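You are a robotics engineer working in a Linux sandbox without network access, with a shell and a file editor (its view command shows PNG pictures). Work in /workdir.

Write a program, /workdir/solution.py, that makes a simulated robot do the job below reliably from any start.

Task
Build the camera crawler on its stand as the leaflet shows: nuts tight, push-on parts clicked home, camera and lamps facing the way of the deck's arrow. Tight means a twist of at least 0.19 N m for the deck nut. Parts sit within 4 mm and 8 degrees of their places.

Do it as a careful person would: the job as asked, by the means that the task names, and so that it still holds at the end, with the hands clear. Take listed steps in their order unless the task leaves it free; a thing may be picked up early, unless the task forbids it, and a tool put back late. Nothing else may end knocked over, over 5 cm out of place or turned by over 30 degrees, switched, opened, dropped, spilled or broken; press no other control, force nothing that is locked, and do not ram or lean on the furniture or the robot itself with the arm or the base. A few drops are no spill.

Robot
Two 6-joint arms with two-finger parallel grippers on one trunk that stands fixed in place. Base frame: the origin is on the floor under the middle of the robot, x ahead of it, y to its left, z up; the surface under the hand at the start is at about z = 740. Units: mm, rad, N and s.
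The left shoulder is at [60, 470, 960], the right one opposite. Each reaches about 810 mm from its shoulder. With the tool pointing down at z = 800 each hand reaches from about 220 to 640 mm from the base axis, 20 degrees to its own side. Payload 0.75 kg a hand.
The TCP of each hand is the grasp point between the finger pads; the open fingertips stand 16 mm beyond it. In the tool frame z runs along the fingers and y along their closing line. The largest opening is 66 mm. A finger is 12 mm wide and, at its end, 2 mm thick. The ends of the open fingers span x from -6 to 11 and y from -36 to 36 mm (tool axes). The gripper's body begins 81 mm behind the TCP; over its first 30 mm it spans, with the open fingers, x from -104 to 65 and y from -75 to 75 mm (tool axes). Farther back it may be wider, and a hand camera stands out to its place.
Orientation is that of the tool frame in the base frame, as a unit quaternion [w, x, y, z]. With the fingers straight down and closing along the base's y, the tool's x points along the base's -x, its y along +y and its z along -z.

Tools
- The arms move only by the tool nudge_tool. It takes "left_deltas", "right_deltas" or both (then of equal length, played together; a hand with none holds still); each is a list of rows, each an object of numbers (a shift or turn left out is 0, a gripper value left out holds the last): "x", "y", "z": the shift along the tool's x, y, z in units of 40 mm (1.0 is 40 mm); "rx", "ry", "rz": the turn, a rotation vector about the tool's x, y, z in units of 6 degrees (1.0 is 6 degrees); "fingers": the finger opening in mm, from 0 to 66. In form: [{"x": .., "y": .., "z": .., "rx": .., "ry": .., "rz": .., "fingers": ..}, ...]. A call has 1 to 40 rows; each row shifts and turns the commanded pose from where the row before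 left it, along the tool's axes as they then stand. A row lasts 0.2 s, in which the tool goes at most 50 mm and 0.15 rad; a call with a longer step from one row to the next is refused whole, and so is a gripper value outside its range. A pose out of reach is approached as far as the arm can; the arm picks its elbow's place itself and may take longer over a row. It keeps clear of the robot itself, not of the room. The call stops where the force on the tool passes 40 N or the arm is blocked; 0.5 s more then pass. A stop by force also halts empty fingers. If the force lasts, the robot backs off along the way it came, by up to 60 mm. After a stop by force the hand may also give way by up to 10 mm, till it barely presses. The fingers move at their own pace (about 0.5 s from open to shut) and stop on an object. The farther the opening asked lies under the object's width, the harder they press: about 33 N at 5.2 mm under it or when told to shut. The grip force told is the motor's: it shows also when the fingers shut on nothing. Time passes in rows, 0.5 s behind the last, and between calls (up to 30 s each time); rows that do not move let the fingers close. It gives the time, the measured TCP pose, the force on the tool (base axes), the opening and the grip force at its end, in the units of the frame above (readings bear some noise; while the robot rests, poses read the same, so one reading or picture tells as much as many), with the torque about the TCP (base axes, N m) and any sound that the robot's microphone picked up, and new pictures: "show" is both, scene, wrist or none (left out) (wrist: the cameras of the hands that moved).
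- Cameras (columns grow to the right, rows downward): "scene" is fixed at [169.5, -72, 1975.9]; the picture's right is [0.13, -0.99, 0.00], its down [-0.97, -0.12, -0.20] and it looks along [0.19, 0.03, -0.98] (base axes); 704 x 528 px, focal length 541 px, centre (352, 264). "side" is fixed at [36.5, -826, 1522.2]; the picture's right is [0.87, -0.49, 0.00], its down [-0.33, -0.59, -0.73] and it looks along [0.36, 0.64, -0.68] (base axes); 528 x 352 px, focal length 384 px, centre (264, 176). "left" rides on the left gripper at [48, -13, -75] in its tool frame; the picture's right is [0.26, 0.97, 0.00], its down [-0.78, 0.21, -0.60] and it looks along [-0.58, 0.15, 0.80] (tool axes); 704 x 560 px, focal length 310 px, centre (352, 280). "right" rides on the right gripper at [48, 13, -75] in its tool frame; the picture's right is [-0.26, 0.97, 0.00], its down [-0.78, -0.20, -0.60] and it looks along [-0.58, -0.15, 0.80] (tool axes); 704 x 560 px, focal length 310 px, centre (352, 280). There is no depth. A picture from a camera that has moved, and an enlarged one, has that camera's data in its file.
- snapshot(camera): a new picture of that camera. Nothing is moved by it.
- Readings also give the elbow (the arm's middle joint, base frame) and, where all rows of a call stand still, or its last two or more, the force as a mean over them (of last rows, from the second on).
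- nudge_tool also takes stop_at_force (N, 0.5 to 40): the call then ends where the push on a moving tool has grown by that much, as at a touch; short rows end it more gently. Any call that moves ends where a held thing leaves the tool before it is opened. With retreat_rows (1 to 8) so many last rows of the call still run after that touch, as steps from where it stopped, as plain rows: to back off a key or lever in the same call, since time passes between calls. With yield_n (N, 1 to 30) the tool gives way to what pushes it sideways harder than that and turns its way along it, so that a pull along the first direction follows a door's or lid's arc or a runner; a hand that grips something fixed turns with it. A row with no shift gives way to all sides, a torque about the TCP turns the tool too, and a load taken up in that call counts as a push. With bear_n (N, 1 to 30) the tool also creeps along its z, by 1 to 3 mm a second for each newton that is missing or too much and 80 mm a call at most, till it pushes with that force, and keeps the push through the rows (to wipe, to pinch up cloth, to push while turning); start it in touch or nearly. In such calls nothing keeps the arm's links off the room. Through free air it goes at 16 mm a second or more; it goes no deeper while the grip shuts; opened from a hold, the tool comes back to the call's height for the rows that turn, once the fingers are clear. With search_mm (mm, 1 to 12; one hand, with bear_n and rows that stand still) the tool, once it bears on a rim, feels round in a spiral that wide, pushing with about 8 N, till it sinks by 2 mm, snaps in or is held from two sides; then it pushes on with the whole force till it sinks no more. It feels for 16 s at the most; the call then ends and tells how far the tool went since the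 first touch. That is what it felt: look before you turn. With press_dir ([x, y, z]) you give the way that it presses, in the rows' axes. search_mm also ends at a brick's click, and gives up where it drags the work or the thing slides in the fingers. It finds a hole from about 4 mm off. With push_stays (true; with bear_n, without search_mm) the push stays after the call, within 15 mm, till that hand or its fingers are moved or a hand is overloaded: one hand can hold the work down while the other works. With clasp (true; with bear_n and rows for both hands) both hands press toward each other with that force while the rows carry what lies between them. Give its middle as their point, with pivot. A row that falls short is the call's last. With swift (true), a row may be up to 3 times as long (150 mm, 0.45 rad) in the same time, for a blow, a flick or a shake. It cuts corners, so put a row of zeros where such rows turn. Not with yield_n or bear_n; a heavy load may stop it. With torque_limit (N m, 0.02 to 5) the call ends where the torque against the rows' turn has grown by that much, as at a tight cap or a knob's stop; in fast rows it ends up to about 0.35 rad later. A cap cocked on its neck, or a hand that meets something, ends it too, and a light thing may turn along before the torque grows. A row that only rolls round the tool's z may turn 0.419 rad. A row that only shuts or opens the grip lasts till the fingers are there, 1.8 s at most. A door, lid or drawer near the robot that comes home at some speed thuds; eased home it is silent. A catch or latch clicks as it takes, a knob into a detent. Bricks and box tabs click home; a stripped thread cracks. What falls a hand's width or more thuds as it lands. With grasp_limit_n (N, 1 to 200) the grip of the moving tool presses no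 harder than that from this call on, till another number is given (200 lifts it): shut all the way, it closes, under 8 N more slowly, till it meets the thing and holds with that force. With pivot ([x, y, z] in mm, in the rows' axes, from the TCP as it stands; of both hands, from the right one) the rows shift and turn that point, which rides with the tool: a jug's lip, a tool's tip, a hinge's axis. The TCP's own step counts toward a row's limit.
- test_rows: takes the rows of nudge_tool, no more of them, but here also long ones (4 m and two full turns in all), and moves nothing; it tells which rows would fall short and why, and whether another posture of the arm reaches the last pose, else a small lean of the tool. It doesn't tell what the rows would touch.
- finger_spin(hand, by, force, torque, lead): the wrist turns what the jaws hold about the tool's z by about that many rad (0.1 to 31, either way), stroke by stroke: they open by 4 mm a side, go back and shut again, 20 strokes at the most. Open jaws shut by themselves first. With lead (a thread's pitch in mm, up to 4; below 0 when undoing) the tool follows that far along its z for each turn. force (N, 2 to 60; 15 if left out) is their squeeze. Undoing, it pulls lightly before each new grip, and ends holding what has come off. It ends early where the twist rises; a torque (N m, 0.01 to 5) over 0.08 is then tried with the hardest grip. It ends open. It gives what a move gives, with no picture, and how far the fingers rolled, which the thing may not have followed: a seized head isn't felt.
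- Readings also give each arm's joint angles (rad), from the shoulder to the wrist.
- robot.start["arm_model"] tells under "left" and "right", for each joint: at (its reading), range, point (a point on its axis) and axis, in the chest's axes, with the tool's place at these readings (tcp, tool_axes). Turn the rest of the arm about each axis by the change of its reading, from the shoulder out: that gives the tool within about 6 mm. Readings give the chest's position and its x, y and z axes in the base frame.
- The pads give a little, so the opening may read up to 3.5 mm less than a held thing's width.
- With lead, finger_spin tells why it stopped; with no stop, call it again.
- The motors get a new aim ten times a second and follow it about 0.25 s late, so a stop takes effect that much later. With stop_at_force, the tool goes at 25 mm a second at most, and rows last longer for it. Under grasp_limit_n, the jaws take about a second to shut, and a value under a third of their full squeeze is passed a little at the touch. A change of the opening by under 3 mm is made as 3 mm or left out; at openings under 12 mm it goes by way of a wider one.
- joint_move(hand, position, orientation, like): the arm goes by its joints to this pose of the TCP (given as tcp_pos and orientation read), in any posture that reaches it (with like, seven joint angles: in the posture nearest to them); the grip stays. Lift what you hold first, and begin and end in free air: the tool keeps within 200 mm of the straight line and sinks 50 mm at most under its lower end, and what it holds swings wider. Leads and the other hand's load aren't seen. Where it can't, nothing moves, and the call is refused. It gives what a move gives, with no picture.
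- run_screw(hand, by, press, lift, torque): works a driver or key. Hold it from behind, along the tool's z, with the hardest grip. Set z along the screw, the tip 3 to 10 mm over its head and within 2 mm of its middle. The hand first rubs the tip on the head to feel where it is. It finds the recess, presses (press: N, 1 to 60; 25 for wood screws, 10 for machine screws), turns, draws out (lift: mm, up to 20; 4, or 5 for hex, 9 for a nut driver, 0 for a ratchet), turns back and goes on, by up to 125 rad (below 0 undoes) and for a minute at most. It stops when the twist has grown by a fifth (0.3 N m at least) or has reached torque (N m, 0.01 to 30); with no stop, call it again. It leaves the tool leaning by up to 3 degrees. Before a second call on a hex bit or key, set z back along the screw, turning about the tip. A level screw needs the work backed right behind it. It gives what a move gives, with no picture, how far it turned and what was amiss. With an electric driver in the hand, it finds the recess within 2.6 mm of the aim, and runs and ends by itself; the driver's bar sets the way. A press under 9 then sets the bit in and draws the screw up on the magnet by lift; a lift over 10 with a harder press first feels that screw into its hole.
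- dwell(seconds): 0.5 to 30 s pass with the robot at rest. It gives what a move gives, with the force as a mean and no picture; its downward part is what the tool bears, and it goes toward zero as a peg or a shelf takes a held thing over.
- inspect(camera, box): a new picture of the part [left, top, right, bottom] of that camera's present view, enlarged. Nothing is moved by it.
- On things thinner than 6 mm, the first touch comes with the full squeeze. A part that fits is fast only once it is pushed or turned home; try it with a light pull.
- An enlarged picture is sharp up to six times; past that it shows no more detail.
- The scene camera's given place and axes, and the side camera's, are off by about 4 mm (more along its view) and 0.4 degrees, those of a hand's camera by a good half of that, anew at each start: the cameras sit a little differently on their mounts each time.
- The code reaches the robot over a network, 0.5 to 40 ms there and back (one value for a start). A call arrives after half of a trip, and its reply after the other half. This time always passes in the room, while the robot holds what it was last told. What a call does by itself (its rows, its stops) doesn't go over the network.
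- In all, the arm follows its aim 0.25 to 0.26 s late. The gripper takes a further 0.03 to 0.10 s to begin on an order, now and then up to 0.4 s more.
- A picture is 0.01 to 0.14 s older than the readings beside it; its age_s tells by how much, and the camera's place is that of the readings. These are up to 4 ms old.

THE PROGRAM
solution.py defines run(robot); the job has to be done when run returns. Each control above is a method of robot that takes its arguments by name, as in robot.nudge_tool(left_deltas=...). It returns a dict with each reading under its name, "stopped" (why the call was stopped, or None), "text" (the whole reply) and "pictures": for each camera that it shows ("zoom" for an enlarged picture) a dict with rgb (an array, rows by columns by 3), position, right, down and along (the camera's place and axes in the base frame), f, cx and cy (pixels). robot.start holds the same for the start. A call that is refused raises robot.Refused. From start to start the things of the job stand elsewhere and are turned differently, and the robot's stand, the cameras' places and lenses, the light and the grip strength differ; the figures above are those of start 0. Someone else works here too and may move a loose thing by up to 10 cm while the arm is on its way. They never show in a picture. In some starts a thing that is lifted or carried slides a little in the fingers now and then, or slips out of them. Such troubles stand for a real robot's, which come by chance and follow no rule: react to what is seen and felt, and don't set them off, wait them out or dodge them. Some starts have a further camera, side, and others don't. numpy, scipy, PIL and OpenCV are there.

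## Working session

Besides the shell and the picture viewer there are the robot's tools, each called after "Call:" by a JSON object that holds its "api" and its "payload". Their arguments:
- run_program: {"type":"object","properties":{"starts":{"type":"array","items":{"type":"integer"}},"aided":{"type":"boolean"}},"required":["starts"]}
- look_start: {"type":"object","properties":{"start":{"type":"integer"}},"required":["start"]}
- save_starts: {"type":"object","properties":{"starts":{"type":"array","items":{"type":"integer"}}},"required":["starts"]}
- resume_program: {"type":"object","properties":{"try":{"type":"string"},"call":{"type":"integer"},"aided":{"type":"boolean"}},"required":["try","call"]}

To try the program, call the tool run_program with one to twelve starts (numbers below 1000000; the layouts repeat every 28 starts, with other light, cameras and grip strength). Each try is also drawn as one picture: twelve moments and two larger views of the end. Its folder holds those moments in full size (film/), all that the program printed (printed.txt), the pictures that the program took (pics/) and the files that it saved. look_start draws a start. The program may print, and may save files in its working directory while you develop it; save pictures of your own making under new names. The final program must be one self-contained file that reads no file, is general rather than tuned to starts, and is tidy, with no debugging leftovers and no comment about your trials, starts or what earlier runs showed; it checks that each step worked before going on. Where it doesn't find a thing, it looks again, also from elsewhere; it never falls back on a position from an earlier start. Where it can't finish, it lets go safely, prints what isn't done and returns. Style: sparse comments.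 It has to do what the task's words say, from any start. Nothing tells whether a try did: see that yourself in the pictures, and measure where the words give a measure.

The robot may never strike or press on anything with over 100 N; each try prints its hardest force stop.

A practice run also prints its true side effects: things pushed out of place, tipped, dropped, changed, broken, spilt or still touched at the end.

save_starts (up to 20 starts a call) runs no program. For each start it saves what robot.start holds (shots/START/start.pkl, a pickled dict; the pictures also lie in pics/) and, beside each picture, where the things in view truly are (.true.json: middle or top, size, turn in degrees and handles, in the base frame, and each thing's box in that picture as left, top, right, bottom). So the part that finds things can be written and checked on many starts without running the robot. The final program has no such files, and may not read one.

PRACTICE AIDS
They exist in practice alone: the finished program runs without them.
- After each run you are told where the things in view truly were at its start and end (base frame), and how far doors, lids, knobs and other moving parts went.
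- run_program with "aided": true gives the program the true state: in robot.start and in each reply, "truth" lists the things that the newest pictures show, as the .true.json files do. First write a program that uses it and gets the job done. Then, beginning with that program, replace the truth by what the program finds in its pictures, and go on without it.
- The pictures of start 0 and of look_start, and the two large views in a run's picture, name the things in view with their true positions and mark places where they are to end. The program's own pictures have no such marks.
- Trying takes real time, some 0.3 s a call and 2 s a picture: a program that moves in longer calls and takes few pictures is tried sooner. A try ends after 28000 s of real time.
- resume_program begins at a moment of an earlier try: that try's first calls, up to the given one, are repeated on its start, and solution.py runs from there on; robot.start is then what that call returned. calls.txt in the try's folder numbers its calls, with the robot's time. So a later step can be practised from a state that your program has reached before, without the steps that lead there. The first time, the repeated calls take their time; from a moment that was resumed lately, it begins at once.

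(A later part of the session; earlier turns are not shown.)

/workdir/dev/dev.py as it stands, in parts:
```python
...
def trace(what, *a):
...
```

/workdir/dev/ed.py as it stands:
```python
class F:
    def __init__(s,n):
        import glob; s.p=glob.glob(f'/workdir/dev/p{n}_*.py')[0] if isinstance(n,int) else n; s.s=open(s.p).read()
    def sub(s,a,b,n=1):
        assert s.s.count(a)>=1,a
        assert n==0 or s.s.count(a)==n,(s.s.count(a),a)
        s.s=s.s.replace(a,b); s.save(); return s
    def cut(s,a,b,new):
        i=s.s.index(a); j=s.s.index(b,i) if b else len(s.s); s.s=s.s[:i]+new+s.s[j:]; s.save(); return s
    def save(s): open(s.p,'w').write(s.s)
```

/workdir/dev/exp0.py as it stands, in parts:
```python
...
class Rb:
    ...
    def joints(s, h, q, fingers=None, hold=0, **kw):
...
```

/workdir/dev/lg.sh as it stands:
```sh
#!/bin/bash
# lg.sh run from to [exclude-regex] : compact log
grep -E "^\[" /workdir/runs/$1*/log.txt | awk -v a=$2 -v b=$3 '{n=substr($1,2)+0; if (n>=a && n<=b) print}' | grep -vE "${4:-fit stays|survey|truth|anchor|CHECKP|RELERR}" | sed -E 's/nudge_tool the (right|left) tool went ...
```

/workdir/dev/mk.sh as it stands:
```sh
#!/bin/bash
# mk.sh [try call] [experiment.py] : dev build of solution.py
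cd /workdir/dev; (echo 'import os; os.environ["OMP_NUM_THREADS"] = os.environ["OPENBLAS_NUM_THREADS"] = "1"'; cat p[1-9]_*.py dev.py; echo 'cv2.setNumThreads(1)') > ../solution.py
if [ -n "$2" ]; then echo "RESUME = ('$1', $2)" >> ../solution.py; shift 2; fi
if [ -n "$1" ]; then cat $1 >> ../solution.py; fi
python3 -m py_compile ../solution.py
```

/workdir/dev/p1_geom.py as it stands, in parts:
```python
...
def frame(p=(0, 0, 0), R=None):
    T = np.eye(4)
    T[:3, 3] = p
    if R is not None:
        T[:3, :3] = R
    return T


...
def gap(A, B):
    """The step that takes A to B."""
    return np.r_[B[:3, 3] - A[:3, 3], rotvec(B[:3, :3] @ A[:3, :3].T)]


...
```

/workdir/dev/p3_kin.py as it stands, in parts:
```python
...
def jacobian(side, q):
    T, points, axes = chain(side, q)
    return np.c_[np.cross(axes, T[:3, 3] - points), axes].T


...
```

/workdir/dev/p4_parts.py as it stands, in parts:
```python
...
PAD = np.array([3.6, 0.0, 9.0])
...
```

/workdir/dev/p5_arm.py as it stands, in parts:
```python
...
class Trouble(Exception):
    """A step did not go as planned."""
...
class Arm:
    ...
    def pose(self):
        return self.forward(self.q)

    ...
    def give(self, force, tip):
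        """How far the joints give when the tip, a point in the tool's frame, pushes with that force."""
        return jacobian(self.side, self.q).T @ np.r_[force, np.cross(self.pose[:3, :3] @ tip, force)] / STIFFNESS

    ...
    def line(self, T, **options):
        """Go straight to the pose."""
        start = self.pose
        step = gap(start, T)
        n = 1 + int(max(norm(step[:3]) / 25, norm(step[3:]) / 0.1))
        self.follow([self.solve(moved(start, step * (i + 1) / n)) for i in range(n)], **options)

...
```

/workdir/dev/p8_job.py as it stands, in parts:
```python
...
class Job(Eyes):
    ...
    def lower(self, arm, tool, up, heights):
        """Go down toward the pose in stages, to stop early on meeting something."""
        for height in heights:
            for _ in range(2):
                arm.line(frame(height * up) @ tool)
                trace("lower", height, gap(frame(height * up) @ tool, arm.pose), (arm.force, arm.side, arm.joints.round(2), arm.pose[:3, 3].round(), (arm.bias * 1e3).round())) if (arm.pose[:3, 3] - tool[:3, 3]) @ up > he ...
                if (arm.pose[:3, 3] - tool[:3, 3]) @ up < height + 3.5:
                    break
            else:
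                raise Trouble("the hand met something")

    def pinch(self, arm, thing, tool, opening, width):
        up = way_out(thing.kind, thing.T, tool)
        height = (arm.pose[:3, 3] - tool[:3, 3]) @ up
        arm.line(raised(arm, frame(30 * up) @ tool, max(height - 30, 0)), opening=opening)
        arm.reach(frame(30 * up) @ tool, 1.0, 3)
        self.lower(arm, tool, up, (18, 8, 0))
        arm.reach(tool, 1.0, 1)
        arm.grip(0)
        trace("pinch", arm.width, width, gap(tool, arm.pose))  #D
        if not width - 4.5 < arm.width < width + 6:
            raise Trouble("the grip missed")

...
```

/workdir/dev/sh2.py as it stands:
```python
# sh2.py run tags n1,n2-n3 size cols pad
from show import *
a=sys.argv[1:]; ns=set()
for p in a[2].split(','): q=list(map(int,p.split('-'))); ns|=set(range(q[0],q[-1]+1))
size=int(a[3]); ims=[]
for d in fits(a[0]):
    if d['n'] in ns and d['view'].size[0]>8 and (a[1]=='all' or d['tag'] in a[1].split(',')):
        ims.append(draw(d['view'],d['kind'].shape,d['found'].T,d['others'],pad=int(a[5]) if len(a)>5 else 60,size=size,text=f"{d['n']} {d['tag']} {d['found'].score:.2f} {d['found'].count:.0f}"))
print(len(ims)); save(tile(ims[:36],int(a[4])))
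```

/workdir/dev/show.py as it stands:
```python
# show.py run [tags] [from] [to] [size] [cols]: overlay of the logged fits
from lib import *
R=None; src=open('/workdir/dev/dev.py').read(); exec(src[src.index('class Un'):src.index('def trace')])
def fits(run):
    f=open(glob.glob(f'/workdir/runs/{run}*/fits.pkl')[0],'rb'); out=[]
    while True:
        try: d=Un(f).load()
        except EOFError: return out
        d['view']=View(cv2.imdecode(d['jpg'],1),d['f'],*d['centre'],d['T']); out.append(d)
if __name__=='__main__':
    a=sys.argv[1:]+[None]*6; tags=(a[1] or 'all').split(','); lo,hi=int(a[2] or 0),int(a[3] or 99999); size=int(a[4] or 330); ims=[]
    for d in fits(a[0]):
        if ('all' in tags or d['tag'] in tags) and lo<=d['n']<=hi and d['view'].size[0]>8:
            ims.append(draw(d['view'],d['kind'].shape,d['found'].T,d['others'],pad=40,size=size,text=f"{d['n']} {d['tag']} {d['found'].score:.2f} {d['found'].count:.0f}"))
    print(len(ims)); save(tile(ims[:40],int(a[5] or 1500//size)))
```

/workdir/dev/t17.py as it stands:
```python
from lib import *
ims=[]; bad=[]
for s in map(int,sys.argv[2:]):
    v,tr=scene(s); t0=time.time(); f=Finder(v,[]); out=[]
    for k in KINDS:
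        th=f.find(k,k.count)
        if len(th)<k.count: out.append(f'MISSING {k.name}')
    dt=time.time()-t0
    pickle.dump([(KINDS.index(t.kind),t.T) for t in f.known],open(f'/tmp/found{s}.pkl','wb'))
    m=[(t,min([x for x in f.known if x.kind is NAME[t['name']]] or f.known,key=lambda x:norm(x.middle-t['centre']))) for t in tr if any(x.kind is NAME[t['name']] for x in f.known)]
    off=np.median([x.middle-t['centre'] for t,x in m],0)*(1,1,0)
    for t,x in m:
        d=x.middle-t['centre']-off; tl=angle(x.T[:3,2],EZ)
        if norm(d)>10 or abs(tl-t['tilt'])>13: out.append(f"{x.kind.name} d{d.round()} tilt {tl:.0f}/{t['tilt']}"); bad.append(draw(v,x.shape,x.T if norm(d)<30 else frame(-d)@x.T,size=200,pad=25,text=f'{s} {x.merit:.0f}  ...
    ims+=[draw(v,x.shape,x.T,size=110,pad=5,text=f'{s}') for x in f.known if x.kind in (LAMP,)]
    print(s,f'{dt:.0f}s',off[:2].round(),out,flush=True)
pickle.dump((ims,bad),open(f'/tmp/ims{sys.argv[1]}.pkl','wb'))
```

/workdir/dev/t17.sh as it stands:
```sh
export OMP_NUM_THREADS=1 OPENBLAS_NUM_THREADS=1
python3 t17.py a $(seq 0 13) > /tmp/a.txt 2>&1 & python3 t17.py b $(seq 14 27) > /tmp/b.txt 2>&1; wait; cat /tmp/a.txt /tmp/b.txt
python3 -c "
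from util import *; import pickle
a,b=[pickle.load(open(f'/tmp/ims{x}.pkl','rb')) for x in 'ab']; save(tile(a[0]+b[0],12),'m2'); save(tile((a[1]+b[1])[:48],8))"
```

```bash
cd /workdir/dev; sed -i 's/{x.merit:.0f} //' t17.py; cat > e.py <<'E'
from ed import *
f=F(8)
f.cut('''        for height in heights:
            for _ in range(2):
                arm.line(frame(height * up) @ tool)''','''    def pinch(''','''        for height in heights:
            lead, mm_per_newton = 0, (jacobian(arm.side, arm.q) @ arm.give(up, PAD))[:3] @ up
            for attempt in itertools.count():
                arm.line(frame(height * up) @ tool)
                short = (arm.pose[:3, 3] - tool[:3, 3]) @ up - height
                trace("lower", height, gap(frame(height * up) @ tool, arm.pose), (arm.force, arm.side, arm.joints.round(2), arm.pose[:3, 3].round(), (arm.bias * 1e3).round(), mm_per_newton)) if short > 3.5 else None  #D
                if short < 3.5:
                    break
                lead += short / 2
                if attempt == 3 or attempt and lead + short > 16 * mm_per_newton:
                    raise Trouble("the hand met something")

''')
E
python3 e.py; ./mk.sh; (bash t17.sh > /tmp/t17.txt 2>&1 &) ; ./lg.sh 045_start1022 520 560 'reach|nudge' 190
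```

```text
[522] held bumper 0.20 108 [1. -0.7 0.8 1. 0.9 0.] at [321.3 364.2 819.7] [2.3 0.]
[523] heldfar bumper 0.38 100 [4.8 -0.8 -1.6 1.4 13.7 -0.4] at [318.5 361.5 822.] [2.3 0.]
[523] heldfar bumper 0.38 100 [5.5 -1. -2.3 1.9 12.6 -0.2] at [318.1 361. 822.7] [2.3 0.]
[524] base chassis 0.73 219 [0. 0.2 0.4 0. 0.1 0.5] at [396. 281.1 786.4] 
[524] RELERR bumper [-22.6 -20. 9.6] tool [30.1 0.4 -10.1] base [-3.1 2.9 -1.]
[529] CHECKPOINT 6 clock 994.2 real 989 cpu 215
[529] hover bumper [0.2 -0. 18.5 0.1 0.2 -0.2] w20.10
[530] down bumper [0.3 -0.6 13.3 -0.1 -0.1 -0.1] w20.10
[531] down bumper [0.9 -0.7 10.7 -0. -0.2 -0.3] w20.10
[532] held bumper 0.24 92 [6.6 0.2 -0.8 -0.1 15.9 0.8] at [315.9 359.1 806.3] [1.3 0.]
[533] heldfar bumper 0.33 79 [8.5 -0. -5.2 0.1 28.3 -0.1] at [314. 356.9 810.2] [1.3 0.]
[533] heldfar bumper 0.42 82 [19. 0.3 -11.6 0. 32.4 -0.6] at [305.2 349.2 813.7] [1.3 0.]
[533] seen bumper [-14.9 -14.9 17.1 -22.3 23.3 0.2] w20.10
[537] held bumper 0.42 87 [-0.7 0. 0.8 -0.1 0.2 -0.1] at [221.9 270.3 937.5] [0.6 0.]
[537] TROUBLE the bumper is held the wrong way round 
[539] held bumper 0.47 77 [-1.2 -0.7 1.2 0.6 1.6 -1.] at [230. 265.6 977.5] [0. -0.3]
[541] held bumper 0.48 78 [-0.2 -0. 0.4 -0.1 0.2 0.1] at [298.8 168.3 804.8] [0. -0.3]
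[556] stays chassis 0.63 768 [0. -0.8 0.5 -0.3 -0.2 0.1] at [396.1 280.3 786.8] 
[556] stays deck 0.43 768 [0.2 0.2 -0.3 -0.5 -0.7 -0.2] at [561.9 458. 757.2] 
[556] stays receiver 0.59 143 [-0.2 -0.1 1. -1.3 2.3 -0.2] at [537.7 359.1 753.] [0.5 -0.3 0. 0.]
[556] stays bumper 0.82 152 [0.1 -0. -0.2 -0. -0.3 -0.3] at [533.1 -328.8 739.8] [0.5 -0.4]
[556] stays bumper 0.83 53 [-0.1 -5.2 0. 1.3 1.1 -0.5] at [299.9 162.8 785.] [0. -0.3]
[556] stays lamp 0.70 101 [0.3 0. -1.8 -0.6 -3.9 0.6] at [361.4 125.7 749.9] [0. -1.1 -0.3 -0.2]
[556] stays lamp 0.52 82 [0.3 -0.2 -0.7 -1. -1.6 0.3] at [481. -18.4 760.] [0.3 -1.1 -0.3 -0.3]
[556] stays mast camera 0.80 204 [0.5 -0.2 -2.4 -0.4 -1. 0.1] at [597.3 151.3 757.6] 
[556] stays roll bar 0.66 167 [-0. -0.2 -0.2 -0.2 -0. 0.1] at [518.3 -213.9 748.8] 
[556] stays roll bar 0.61 161 [0.1 -0. 0.2 -0.1 -0.1 0.1] at [518.4 -167.7 749.2] 
[556] stays antenna 0.68 39 [0.8 -0.2 0.1 -0.3 -0.4 0.] at [435.7 9.1 749.1] 
[556] stays antenna 0.69 37 [0.2 -0.2 -0. -0.3 -0.3 0.] at [435. -41. 749.] 
[556] stays deck nut 0.77 82 [-0.4 1.9 -0.9 -0.7 0.1 0.] at [303.4 -150.2 739.2] 
[556] stays deck nut 0.80 96 [0.2 -0.5 -0.7 -0.9 -0.7 0.] at [479.3 -283.9 739.3] 
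[556] survey [('leaf', [788.0, 232.0, 878.0]), ('part', [497.0, -99.0, 756.0]), ('boar', [500.0, 526.0, 749.0]), ('stan', [396.0, 281.0, 768.0]), ('deck', [562.0, 458.0, 768.0]), ('rece', [5
[558] look bumper 0.73 75 [-1.5 -3.6 4.1 -2.3 0. -0.1] at [298.5 164.4 789.1] [0. -0.3]
[560] look bumper 0.72 74 [-0. 0.1 0.7 -0.1 -0. 0.] at [298.4 164.4 789.9] [0. -0.9]
```

```bash
cd /workdir/dev; ./lg.sh 045_start1022 495 523 'reach|nudge|stays' 190; python3 sh2.py 045_start1022 held,heldfar,look 505-541 300 5 50
```

```text
[496] CHECKPOINT 6 clock 942.3 real 948 cpu 204
[498] base chassis 0.73 490 [0.1 -0.4 -0. -0. 0. -0.1] at [396.6 280.6 786.] 
[499] seated battery 0.68 189 [-0.8 -0.5 0.7 0. 0. 0.1]
[500] truth [('stand', 393.0, 284.0, 132.0, 0, [740.0, 796.0]), ('chassis', 393.0, 284.0, 132.0, 0, [786.0, 847.0]), ('pack', 392.0, 284.0, -48.0, 0, [800.0, 827.0])] model [396.6 280.6 813.
[500] CHECKPOINT 6 clock 947.3 real 952 cpu 205
[502] look bumper 0.66 157 [-0.4 0.2 0.3 0.1 -0.2 -0.2] at [377.9 59.9 740.4] [0.6 0.]
[509] pinch 20.10 22 [-0.4 -0.6 -0.7 -0.1 -0. 0.1]
[512] held bumper 0.40 110 [-1.7 0.9 -0. -1.5 0.2 1.2] at [380.4 59.9 795.2] [1.6 0.]
[513] heldfar bumper 0.45 103 [3.6 1. 0.7 -1.1 0.5 1.2] at [375.3 60.9 794.6] [1.6 0.]
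[513] heldfar bumper 0.48 102 [17.9 1.4 0.8 -3.7 26.4 0.8] at [361.1 63.8 794.4] [1.6 0.]
[515] held bumper 0.41 97 [0.3 -0.2 -0.4 -0. 0.5 -0.2] at [324. 365. 869.3] [2.3 0.]
[516] heldfar bumper 0.44 108 [0.4 0.1 -1. -1.1 0.1 -0.3] at [324.3 364.7 870.3] [2.3 0.]
[516] heldfar bumper 0.46 107 [0.7 0.1 -1.6 -2. 0.6 -0.3] at [324.1 364.5 870.9] [2.3 0.]
[517] base chassis 0.68 333 [-0.6 0.2 0.5 -0. -0.1 -0.] at [396. 280.9 786.5] 
[522] held bumper 0.20 108 [1. -0.7 0.8 1. 0.9 0.] at [321.3 364.2 819.7] [2.3 0.]
[523] heldfar bumper 0.38 100 [4.8 -0.8 -1.6 1.4 13.7 -0.4] at [318.5 361.5 822.] [2.3 0.]
[523] heldfar bumper 0.38 100 [5.5 -1. -2.3 1.9 12.6 -0.2] at [318.1 361. 822.7] [2.3 0.]
15
```

View /workdir/pics/m.png

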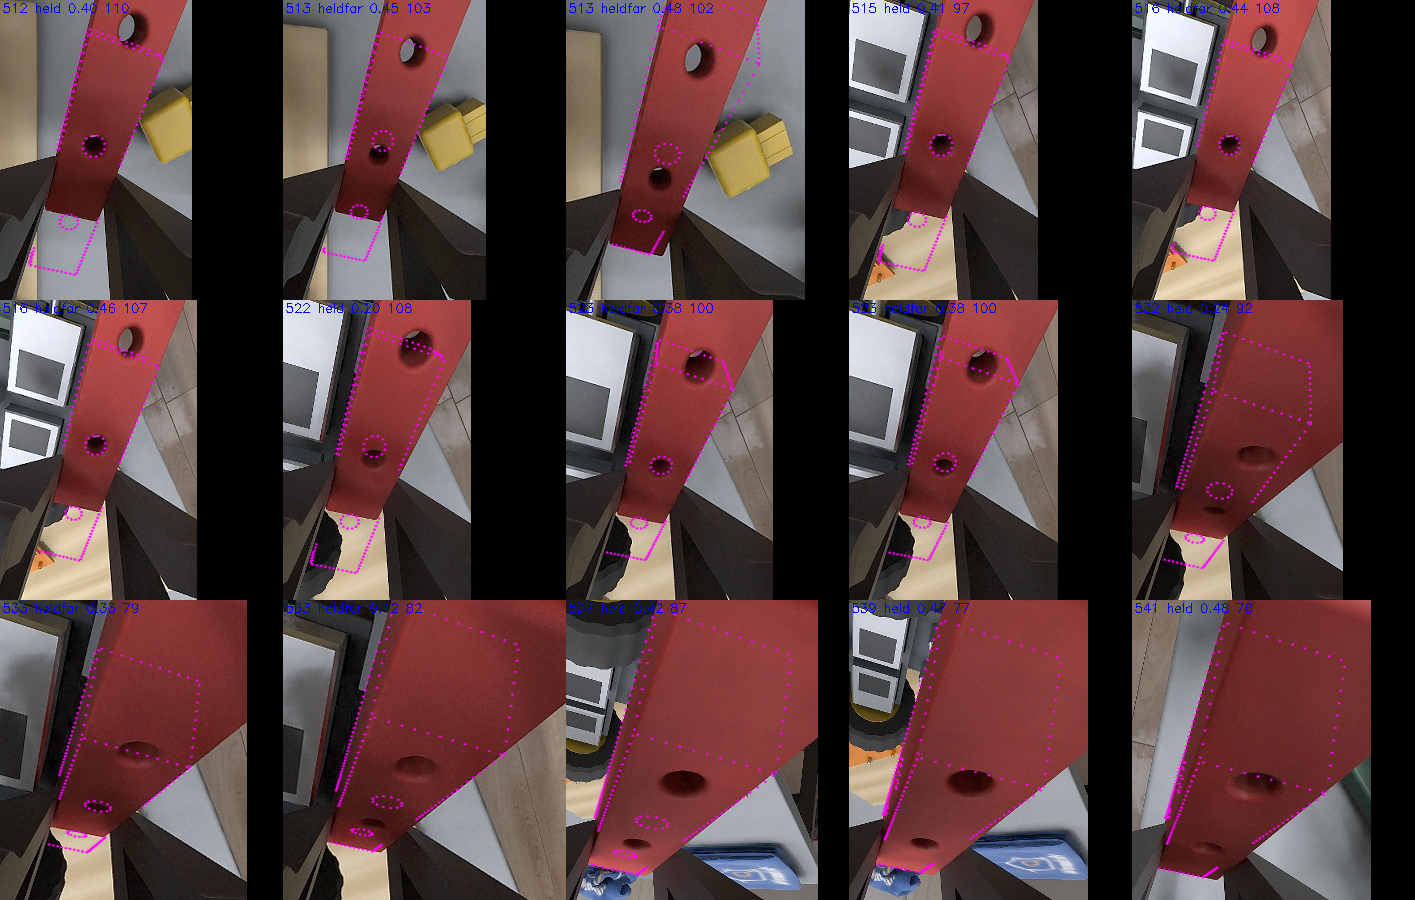

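```bash
cd /workdir/dev; python3 sh2.py 045_start1022 look 502-502 400 5 90; cp ../pics/m.png ../pics/m2.png; grep -n -i "moved\|someone" ../runs/045_start1022/*.txt | cut -c1-250 | head; sed -n '/^\[50[0-9]\]/p' ../runs/045_start1022/log.txt | cut -c1-170; ./lg.sh 045_start1022 1280 1300 'reach|nudge|stays' 190;  ./lg.sh 045_start1026 375 400 'reach|nudge|stays' 190
```

```text
1
[500] truth [('stand', 393.0, 284.0, 132.0, 0, [740.0, 796.0]), ('chassis', 393.0, 284.0, 132.0, 0, [786.0, 847.0]), ('pack', 392.0, 284.0, -48.0, 0, [800.0, 827.0])] mod
[500] CHECKPOINT 6 clock 947.3 real 952 cpu 205
[502] fit look bumper 0.66 157 [-0.4  0.2  0.3  0.1 -0.2 -0.2] at [377.9  59.9 740.4] [0.6 0. ]
[509] pinch 20.10 22 [-0.4 -0.6 -0.7 -0.1 -0.   0.1]
[1281] anchor [-0.4 -0.1 -0.7 0.1 0.3 -0.1] [-1. -12. -9. 3. -1. 2.]
[1283] held antenna 0.84 83 [0.1 0. -0.1 -0.1 0. 0.1] at [296.6 312.8 894.6] 
[1284] base deck 0.50 328 [0.6 0.3 0.4 -0.1 0. -1.3] at [396.2 280.8 830.2] 
[1287] held antenna 0.72 85 [-0. 0. -0. -0. -0.1 0.] at [311.1 319.6 852.4] 
[1288] base deck 0.52 272 [-0.5 -0.2 0.7 -0. -0. 0.1] at [395.7 280.7 830.5] 
[1289] CHECKPOINT 15 clock 2341.0 real 1764 cpu 285
[1289] hover antenna [1.1 -1.3 14.6 -0.1 0.1 -0.6] w11.40
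[1290] down antenna [3.4 -2.9 11.5 -0.1 -0.7 -0.2] w11.40
[1291] down antenna [3.6 -2.9 11.5 -0.3 -0.8 0.] w11.40
[1292] felt antenna [0.4 -5. 7.5 1. -1.1 2.7] w11.40
[1293] held antenna 0.67 58 [1.3 0.3 -3.9 -0.2 17. 0.8] at [307.5 314. 844.] 
[1293] seen antenna [-2.9 -6.6 9.4 -6.3 14.2 2.2] w11.40
[1296] anchor [0.7 -0.8 0.4 -0.1 -0.2 -0.2] [-2. -12. -6. 7. -1. -4.]
[1298] held antenna 0.86 64 [0.5 -0.1 -0.8 0. 1.1 -0.2] at [295. 312.9 893.4] 
[1299] base deck 0.48 236 [1.2 0. 0.6 -0. 0. 0.7] at [396.9 280.7 830.4] 
[1299] TROUBLE the antenna has swung in the fingers 
[375] seated wheel 0.28 239 [1. -0.8 2.4 13.5 0.3 -0.2]
[375] seated wheel 0.53 244 [2.1 2.7 3.1 24.3 1.6 -1.8]
[375] agreement 0.33 [2.1 2.7 3.1 24.3 1.6 -1.8]
[376] truth [('stand', 380.0, 124.0, -75.0, 0, [740.0, 796.0]), ('chassis', 380.0, 123.0, -76.0, 0, [786.0, 847.0]), ('unit', 439.0, 59.0, 105.0, 32, [774.0, 878.0])] model [436.9 56.3 809.5
[382] push 5 39.34 [5.5 -10.1 19.5] 18.50
[383] push 5 12.39 [-0.2 -2.5 5.3] 18.20
[384] push 5 10.00 [6. -11. 20.6] 18.20
[385] push 5 9.79 [7.1 -10.9 22.] 18.20
[386] pat 8.16
[389] CHECKPOINT 3 clock 779.8 real 783 cpu 163
[391] base chassis 0.67 570 [-0.2 0.5 -0.4 0. -0. 0.9] at [377.8 122.3 785.6] 
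[392] seated wheel 0.31 186 [-0.3 0.6 6.1 11.8 -0.3 0.4]
[392] seated wheel 0.32 217 [0.7 -11.6 5.5 1.7 -1.2 6.5]
[392] agreement 0.33 [-0.3 0.6 6.1 11.8 -0.3 0.4]
[394] base chassis 0.64 364 [-0.4 -0.3 -0.6 0.1 0. -0.3] at [377.3 122. 785.4] 
[395] seated wheel 0.26 206 [0.5 -1.2 11.5 12. 0.5 -0.1]
[395] seated wheel 0.40 191 [-1.8 1.6 13.2 23.6 -2. -0.6]
[395] agreement 0.31 [-1.8 1.6 13.2 23.6 -2. -0.6]
[397] base chassis 0.73 277 [0.6 -0.5 -0.3 -0. -0. 0.4] at [377.9 121.4 785.7] 
[398] seated wheel 0.22 201 [-0.4 0.5 15.6 0.2 -1. -0.2]
[398] seated wheel 0.31 187 [9.8 -9.7 -2.6 22.2 -0.1 -8.7]
[398] agreement 0.30 [-1.8 1.6 13.2 23.6 -2. -0.6]
[399] truth [('stand', 380.0, 124.0, -75.0, 0, [740.0, 796.0]), ('chassis', 380.0, 124.0, -75.0, 0, [786.0, 847.0]), ('unit', 439.0, 60.0, 106.0, 29, [774.0, 876.0])] model [438.1 57. 809.7]
[399] TROUBLE the wheel is not home 
```

View /workdir/pics/m2.png

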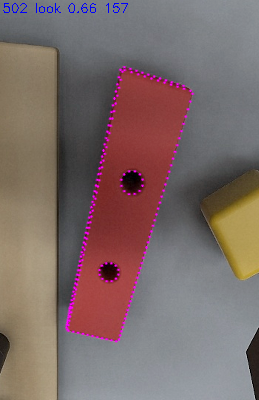

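```bash
cd /workdir/dev; ./lg.sh 045_start1026 345 374 'reach|nudge|stays' 190; echo; ./lg.sh 045_start1027 1225 1305 'reach|nudge|stays|down|anchor' 150; echo; ./lg.sh 045_start1028 1200 1272 'reach|nudge|stays|anchor|push' 150
```

```text
[346] base chassis 0.68 310 [-0.5 -0. -0.3 0. -0. 0.] at [377.3 121.3 785.7] 
[347] seated wheel 0.26 249 [-0.2 -1.5 4.3 16.1 1.3 -0.2]
[347] seated wheel 0.55 248 [0.7 -0.9 3. 20.8 2.4 -2.]
[347] agreement 0.47 [0.7 -0.9 3. 20.8 2.4 -2.]
[350] base chassis 0.60 499 [0.5 0.6 0. 0.1 0. 0.1] at [377.8 121.9 786.] 
[351] seated wheel 0.19 226 [0.4 -1.4 5. 14.3 -1.3 0.5]
[351] seated wheel 0.49 203 [9.3 -4.8 10.1 25.8 -1.1 2.4]
[351] agreement 0.38 [0.7 -0.9 3. 20.8 2.4 -2.]
[354] base chassis 0.64 336 [-0.1 -0.5 -0.5 0.1 -0. -0.2] at [377.7 121.5 785.5] 
[355] seated wheel 0.24 204 [-0.9 -0.9 12. 11.7 -0.1 0.3]
[355] seated wheel 0.40 193 [-1. -0.8 11.8 21.9 4. 1.1]
[355] agreement 0.35 [0.7 -0.9 3. 20.8 2.4 -2.]
[356] truth [('stand', 380.0, 124.0, -75.0, 0, [740.0, 796.0]), ('chassis', 380.0, 123.0, -76.0, 0, [786.0, 847.0]), ('unit', 436.0, 58.0, 104.0, 28, [774.0, 875.0])] model [436.2 55.5 809.4
[362] push 5 44.77 [18.6 -10.9 29.6] 19.50
[363] pat 43.46
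[366] CHECKPOINT 3 clock 738.2 real 750 cpu 156
[368] base chassis 0.75 267 [0.3 -0.4 -0.6 -0. -0.1 0.2] at [378. 121. 785.4] 
[369] seated wheel 0.25 144 [-0. 0.6 4.1 11.4 1.1 0.2]
[369] seated wheel 0.41 143 [1.1 -2.2 4.9 24. 1.8 -10.5]
[369] agreement 0.33 [1.1 -2.2 4.9 24. 1.8 -10.5]
[371] base chassis 0.72 356 [0.2 0.9 -0.2 0.1 -0.1 0.1] at [378.1 121.9 785.8] 
[372] seated wheel 0.26 217 [0.3 0.3 6.2 13.2 -1. -0.7]
[372] seated wheel 0.32 222 [1.2 -2.3 11.2 22.1 5. 5.3]
[372] agreement 0.28 [-0. 0.6 4.1 11.4 1.1 0.2]
[374] base chassis 0.69 233 [-0.2 -0.1 -0.4 0. 0.1 0.1] at [377.9 121.8 785.6] 

[1228] held roll bar 0.57 22 [11.2 0.1 9.4 2.6 10. -2.1] at [343.5 81.7 845.3] 
[1228] seen roll bar [-3.7 17.4 11. 9.3 2.7 4.6] w8.50
[1232] held roll bar 0.19 41 [-5.4 -7.6 -2.8 1.7 -3.2 5.1] at [346.9 -66. 914.1] 
[1233] heldfar roll bar 0.55 26 [-20.5 -0.3 -4. 1.1 -13. -1.5] at [358.5 -73.9 905.4] 
[1234] base deck 0.50 237 [-0.2 0.6 -0.1 -0. 0. -0.2] at [385.4 77.1 829.7] 
[1238] held roll bar 0.39 29 [0.6 -0.3 0.3 0.3 0.4 -0.] at [347.3 67.1 853.8] 
[1239] heldfar roll bar 0.75 13 [3.1 -0.9 12.5 0.8 5.5 -0.1] at [344.3 78.6 850.1] 
[1240] base deck 0.67 98 [-0. -0.5 0. 0. 0. 0.] at [385.4 76.6 829.8] 
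[1240] RELERR roll bar [-2.5 8.7 24.8] tool [25.9 3.6 -3.9] base [0.6 -2.6 0.2]
[1243] CHECKPOINT 17 clock 2260.4 real 1658 cpu 261
[1243] hover roll bar [-1. 2.1 15. 0. -0. 0.1] w8.50
[1247] held roll bar 0.66 21 [15.3 -0.5 12.3 -0.9 10.3 1.2] at [340.2 84.6 837.4] 
[1247] seen roll bar [-6.6 20. 3.5 9.8 2.9 0.6] w8.50
[1251] held roll bar 0.52 34 [-8.1 -1.9 -4.5 0.7 -4.9 0.8] at [350.5 -66.9 913.6] 
[1252] base deck 0.46 260 [0. 0.7 -0.1 -0. 0. -0.1] at [385.4 77.3 829.7] 
[1256] held roll bar 0.29 30 [1.1 -0. 0.8 -0.1 0.6 0.1] at [346.4 66.5 853.1] 
[1257] heldfar roll bar 0.46 30 [-14.9 -0.5 -21.4 0.2 -11.8 0.1] at [352.5 39.9 855.1] 
[1258] base deck 0.61 89 [0.2 -0.8 -0.1 -0. 0. 0.1] at [385.6 76.5 829.7] 
[1258] RELERR roll bar [-3.9 23.8 21.3] tool [31.2 6.1 5.] base [0.4 -2.5 0.3]
[1261] CHECKPOINT 17 clock 2282.9 real 1671 cpu 263
[1261] hover roll bar [0.8 -1.5 14.8 -0.1 -0.3 0.2] w8.50
[1264] held roll bar 0.74 20 [19.1 3.4 23.2 -0.9 16.6 -1.6] at [342.5 91.4 839.9] 
[1264] seen roll bar [-4.7 26.9 5.8 16.2 2.3 3.3] w8.50
[1268] held roll bar 0.70 27 [-3.4 -0.5 -0. 0.2 -2.2 0.1] at [351.7 -62.5 913.] 
[1269] base deck 0.49 259 [-0. 0.5 -0.1 -0. 0. -0.] at [385.6 77. 829.7] 
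[1273] held roll bar 0.41 20 [0.3 -2.1 -0. 0.3 -0. 1.2] at [344.9 65.5 854.9] 
[1274] heldfar roll bar 0.54 29 [13.4 1. 17.5 -0.4 7.2 -0.7] at [342.7 87. 853.1] 
[1275] base deck 0.55 87 [0.1 -0.2 -0. 0. 0. 0.] at [385.7 76.8 829.8] 
[1275] RELERR roll bar [1.8 -7.4 24.5] tool [12.6 4. -22.] base [0.3 -2.8 0.2]
[1278] CHECKPOINT 17 clock 2303.7 real 1684 cpu 265
[1278] hover roll bar [-1.6 -0.7 13.9 -0.1 0.1 -0.4] w8.50
[1283] held roll bar 0.78 28 [-23.4 -2.8 -22.9 1.1 -16.8 0.9] at [348.7 32.7 837.3] 
[1283] seen roll bar [1.3 -32.2 3.3 -16.4 -2.6 -2.3] w8.50
[1287] held roll bar 0.64 33 [3.5 -1.1 3.7 -0. 2.4 0.7] at [292.3 -56.8 913.3] 
[1288] base deck 0.58 198 [-0.3 0.3 -0.2 -0. 0. -0.1] at [385.4 77. 829.6] 
[1292] held roll bar 0.24 37 [-0.1 -0.9 -0.4 -0. -0.2 0.6] at [345.4 64.4 852.8] 
[1293] heldfar roll bar 0.52 31 [6.1 0.6 5.4 -0.3 3.9 -0.1] at [344.4 72.7 854.6] 
[1294] base deck 0.54 112 [0.1 -0.5 -0.1 0. 0. 0.1] at [385.5 76.6 829.7] 
[1294] RELERR roll bar [1. 1. 25.8] tool [20.9 5.8 -14.1] base [0.5 -2.6 0.3]
[1298] CHECKPOINT 17 clock 2328.4 real 1697 cpu 267
[1298] hover roll bar [2. 0.5 14.9 0.6 -0.8 -0.9] w8.50
[1301] held roll bar 0.40 17 [-9.2 -0.5 -9.5 0.3 -6.8 0.] at [352.7 52.6 831.8] 
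[1302] heldfar roll bar 0.40 38 [18.5 -0.7 18.8 -0.2 11. 0.8] at [341.8 90.5 834.9] 
[1302] heldfar roll bar 0.47 63 [24.8 -5.1 24.6 1.2 14.6 3.] at [335.2 97.5 835.3] 
[1302] seen roll bar [5.7 -12.4 -2.3 -6.6 -1.7 -1.2] w8.50
[1304] TROUBLE the roll bar does not go on 

[1201] CHECKPOINT 14 clock 2210.5 real 1661 cpu 256
[1201] hover lamp [1.5 -1.1 15.1 0.3 -0.1 -0.1] w22.90
[1202] down lamp [3.8 -1.3 14.2 0. -0.9 0.2] w22.90
[1203] felt lamp [10.1 -0.6 3.3 -0.5 -2.2 -2.3] w22.90
[1204] held lamp 0.69 43 [2.1 0.1 0.9 -0.2 4.1 0.4] at [519.9 -75.2 837.5] [0. -13.1 -2.9 -6.7]
[1204] seen lamp [12. -1.8 3.4 -2.5 -5.7 -2.8] w22.90
[1209] held lamp 0.66 34 [-0.6 0. -0.2 -0. -1. -0.1] at [499.6 -73.5 893.4] [0. -13.1 -2.9 -6.7]
[1210] base deck 0.45 184 [-0.4 0.9 0.3 0. 0. 0.7] at [419.8 -61.5 830.1] 
[1213] held lamp 0.53 34 [-0.1 -0. 0.2 0.1 0.2 -0.3] at [508.2 -71.1 851.6] [0. -13.1 -2.9 -6.7]
[1214] base deck 0.42 197 [-0.6 -0.2 0.3 0. 0. 0.] at [419.1 -61.7 830.1] 
[1215] CHECKPOINT 14 clock 2232.2 real 1678 cpu 257
[1215] hover lamp [1.8 -1.3 14. -0.6 -0.3 -0.] w22.90
[1216] down lamp [2.1 1.3 13.2 0.3 -0.5 0.1] w22.90
[1217] felt lamp [3.6 1.3 13.8 1.6 -2.1 -0.5] w22.90
[1218] held lamp 0.57 42 [1.9 0. 2.5 -0. 6.3 -0.1] at [513. -71.8 846.2] [0. -13.1 -2.9 -6.7]
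[1218] seen lamp [6. 0.1 12.2 -1.3 -7.7 -0.6] w22.90
[1223] held lamp 0.62 46 [-1.2 0.1 -2.6 -0.3 -5.4 0.2] at [498.7 -71.5 901.5] [0. -13.1 -2.9 -6.7]
[1224] base deck 0.48 255 [0.4 -0.4 0.5 0. 0. 0.2] at [419.5 -62.2 830.3] 
[1228] held lamp 0.53 40 [-0.9 -0. -0.1 0. -1.5 -0.3] at [506.6 -71.8 853.] [0. -13.1 -2.9 -6.7]
[1229] base deck 0.45 199 [-0.2 -0. 0.4 0.1 0. -0.1] at [419.4 -62.2 830.2] 
[1233] CHECKPOINT 14 clock 2268.2 real 1704 cpu 258
[1233] hover lamp [-1.9 0.7 15.2 0.3 0.1 0.2] w22.90
[1234] down lamp [0.6 0.8 13.9 0.2 -0.5 0.1] w22.90
[1235] felt lamp [3.1 2.4 14. 1. -1.4 -0.5] w22.90
[1236] held lamp 0.59 44 [2.8 -0. 2.4 0.1 7.7 -0.] at [513.2 -71.3 847.] [0. -13.1 -2.9 -6.7]
[1236] seen lamp [6.2 0.8 12.9 -2.4 -8.2 -0.6] w22.90
[1241] held lamp 0.63 46 [-2. 0. -2.3 -0.2 -6.3 0.1] at [498.1 -75.2 905.3] [0. -13.1 -2.9 -6.7]
[1242] base deck 0.46 247 [-0.3 -0.2 0.4 0. 0. -0.4] at [419.1 -62.3 830.2] 
[1246] held lamp 0.54 40 [-0.9 0. -0.1 0. -1.5 -0.1] at [506.2 -72.5 854.3] [0. -13.1 -2.9 -6.7]
[1247] base deck 0.48 212 [-0.1 0.1 0.4 0.1 0.1 -0.1] at [419. -62.2 830.2] 
[1251] CHECKPOINT 14 clock 2304.4 real 1731 cpu 259
[1251] hover lamp [1.1 1.8 13.7 -0.5 -0. -0.] w22.90
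[1252] down lamp [3.2 3.6 13.6 0.2 -0.6 0.3] w22.90
[1253] felt lamp [6.8 4.7 14.1 1.1 -3.1 0.9] w22.90
[1254] held lamp 0.66 41 [1.3 -0.1 2.6 0.1 5.4 0.3] at [515.4 -69. 846.5] [0. -13.1 -2.9 -6.7]
[1254] seen lamp [8.8 3.9 12.3 -1.1 -8. 0.5] w22.90
[1259] held lamp 0.63 37 [-1.2 0.1 -2.5 -0.2 -5.3 -0.1] at [499. -68.5 905.] [0. -13.1 -2.9 -6.7]
[1260] base deck 0.44 224 [0.2 0.3 0.5 0. 0. 0.1] at [419.1 -61.9 830.3] 
[1263] held lamp 0.52 40 [-0.5 -0. -0.2 0.1 -0.9 -0.2] at [505.7 -71.3 852.3] [0. -13.1 -2.9 -6.7]
[1264] base deck 0.39 197 [-0.4 -0.3 0.3 0. 0. -0.1] at [418.8 -62.2 830.1] 
[1266] CHECKPOINT 14 clock 2336.2 real 1756 cpu 261
[1266] hover lamp [-0.6 -1.8 14.9 0.2 0.3 -0.1] w22.90
[1267] down lamp [1.8 -1. 13.4 0.1 -0.7 0.2] w22.90
[1268] felt lamp [4.8 -2.1 14. 0.4 -2.8 -0.2] w22.90
[1269] held lamp 0.60 41 [1.6 0. 2.7 -0. 5.9 0.3] at [513.7 -75.9 846.4] [0. -13.1 -2.9 -6.7]
[1269] seen lamp [7.1 -3.2 12.2 -2.2 -8. -0.6] w22.90
[1271] TROUBLE the lamp does not go on 
```

```bash
cd /workdir/dev; ./lg.sh 045_start1027 1180 1226 'reach|nudge|stays|anchor' 150; python3 sh2.py 045_start1027 held,heldfar,look 1185-1240 300 5 70
```

```text
[1180] base deck 0.46 256 [-0.5 0. -0.1 -0. 0. -0.3] at [385.4 76.6 829.7] 
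[1184] held roll bar 0.45 52 [-0.1 0.3 -2. -0.1 -0.2 -0.1] at [346.9 63.6 853.3] 
[1185] heldfar roll bar 0.40 54 [-1. 0.7 -3. -0.3 -1. -0.1] at [347.8 62.5 853.7] 
[1185] heldfar roll bar 0.66 16 [-31.6 -17.7 -30.8 7.1 -26.5 8.7] at [343.5 18.4 862.7] 
[1186] base deck 0.56 95 [0.2 -0.2 -0.1 -0. 0. 0.1] at [385.6 76.5 829.7] 
[1186] RELERR roll bar [1.9 22. -2.5] tool [16.4 8.8 12.2] base [0.4 -2.5 0.3]
[1190] CHECKPOINT 17 clock 2192.7 real 1614 cpu 259
[1190] hover roll bar [-0. -0.3 15.1 0.9 0.1 -0.2] w8.50
[1191] down roll bar [4.1 -1.3 13. 0.4 -0.3 -0.6] w8.50
[1192] down roll bar [4.3 -1.8 12.5 0.2 -0.2 -0.6] w8.50
[1194] down roll bar [1.9 2.5 13.9 0.5 -0.3 -0.5] w8.50
[1196] down roll bar [1.8 -0.3 10.2 0.4 0. -0.8] w8.50
[1197] down roll bar [2. -1. 9.8 0.3 -0.2 -0.5] w8.50
[1199] down roll bar [-2.9 -0.7 8.9 0.2 0.2 -0.2] w8.50
[1200] down roll bar [-1.3 0.2 7.3 0.4 -0.2 0.] w8.50
[1201] down roll bar [-1.7 0.1 7.3 0.3 0.1 -0.1] w8.50
[1203] down roll bar [1.2 -0.2 7.8 0.4 -0.4 0.1] w8.50
[1205] down roll bar [1.7 1. 7.6 0.5 -0.1 -0.1] w8.50
[1207] down roll bar [2.3 1.7 7.3 0.3 -0.1 -0.3] w8.50
[1209] down roll bar [-1. 2.3 7.7 0. -0.2 -0.1] w8.50
[1210] down roll bar [-0.8 3. 7.4 0.3 -0.1 -0.] w8.50
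[1212] down roll bar [-2.7 1.2 7.5 0.1 0.1 -0.1] w8.50
[1213] down roll bar [-2.4 2.7 7.4 0.4 -0.1 -0.2] w8.50
[1215] down roll bar [-3.9 -0.2 7.1 0.2 -0. -0.1] w8.50
[1216] down roll bar [-2.9 0.6 7. 0.4 -0.3 -0.] w8.50
[1218] down roll bar [-3. -2.8 7.5 0.1 -0.1 0.2] w8.50
[1219] down roll bar [-1.2 -1.4 6.8 0.5 -0.2 -0.] w8.50
[1221] down roll bar [0.4 -1.5 6.8 0.4 -0.1 -0.1] w8.50
[1223] down roll bar [0.5 -0.8 7. 0.4 0.3 0.1] w8.50
[1225] down roll bar [3.5 2.3 6.8 0.5 -0.1 -0.4] w8.50
7
```

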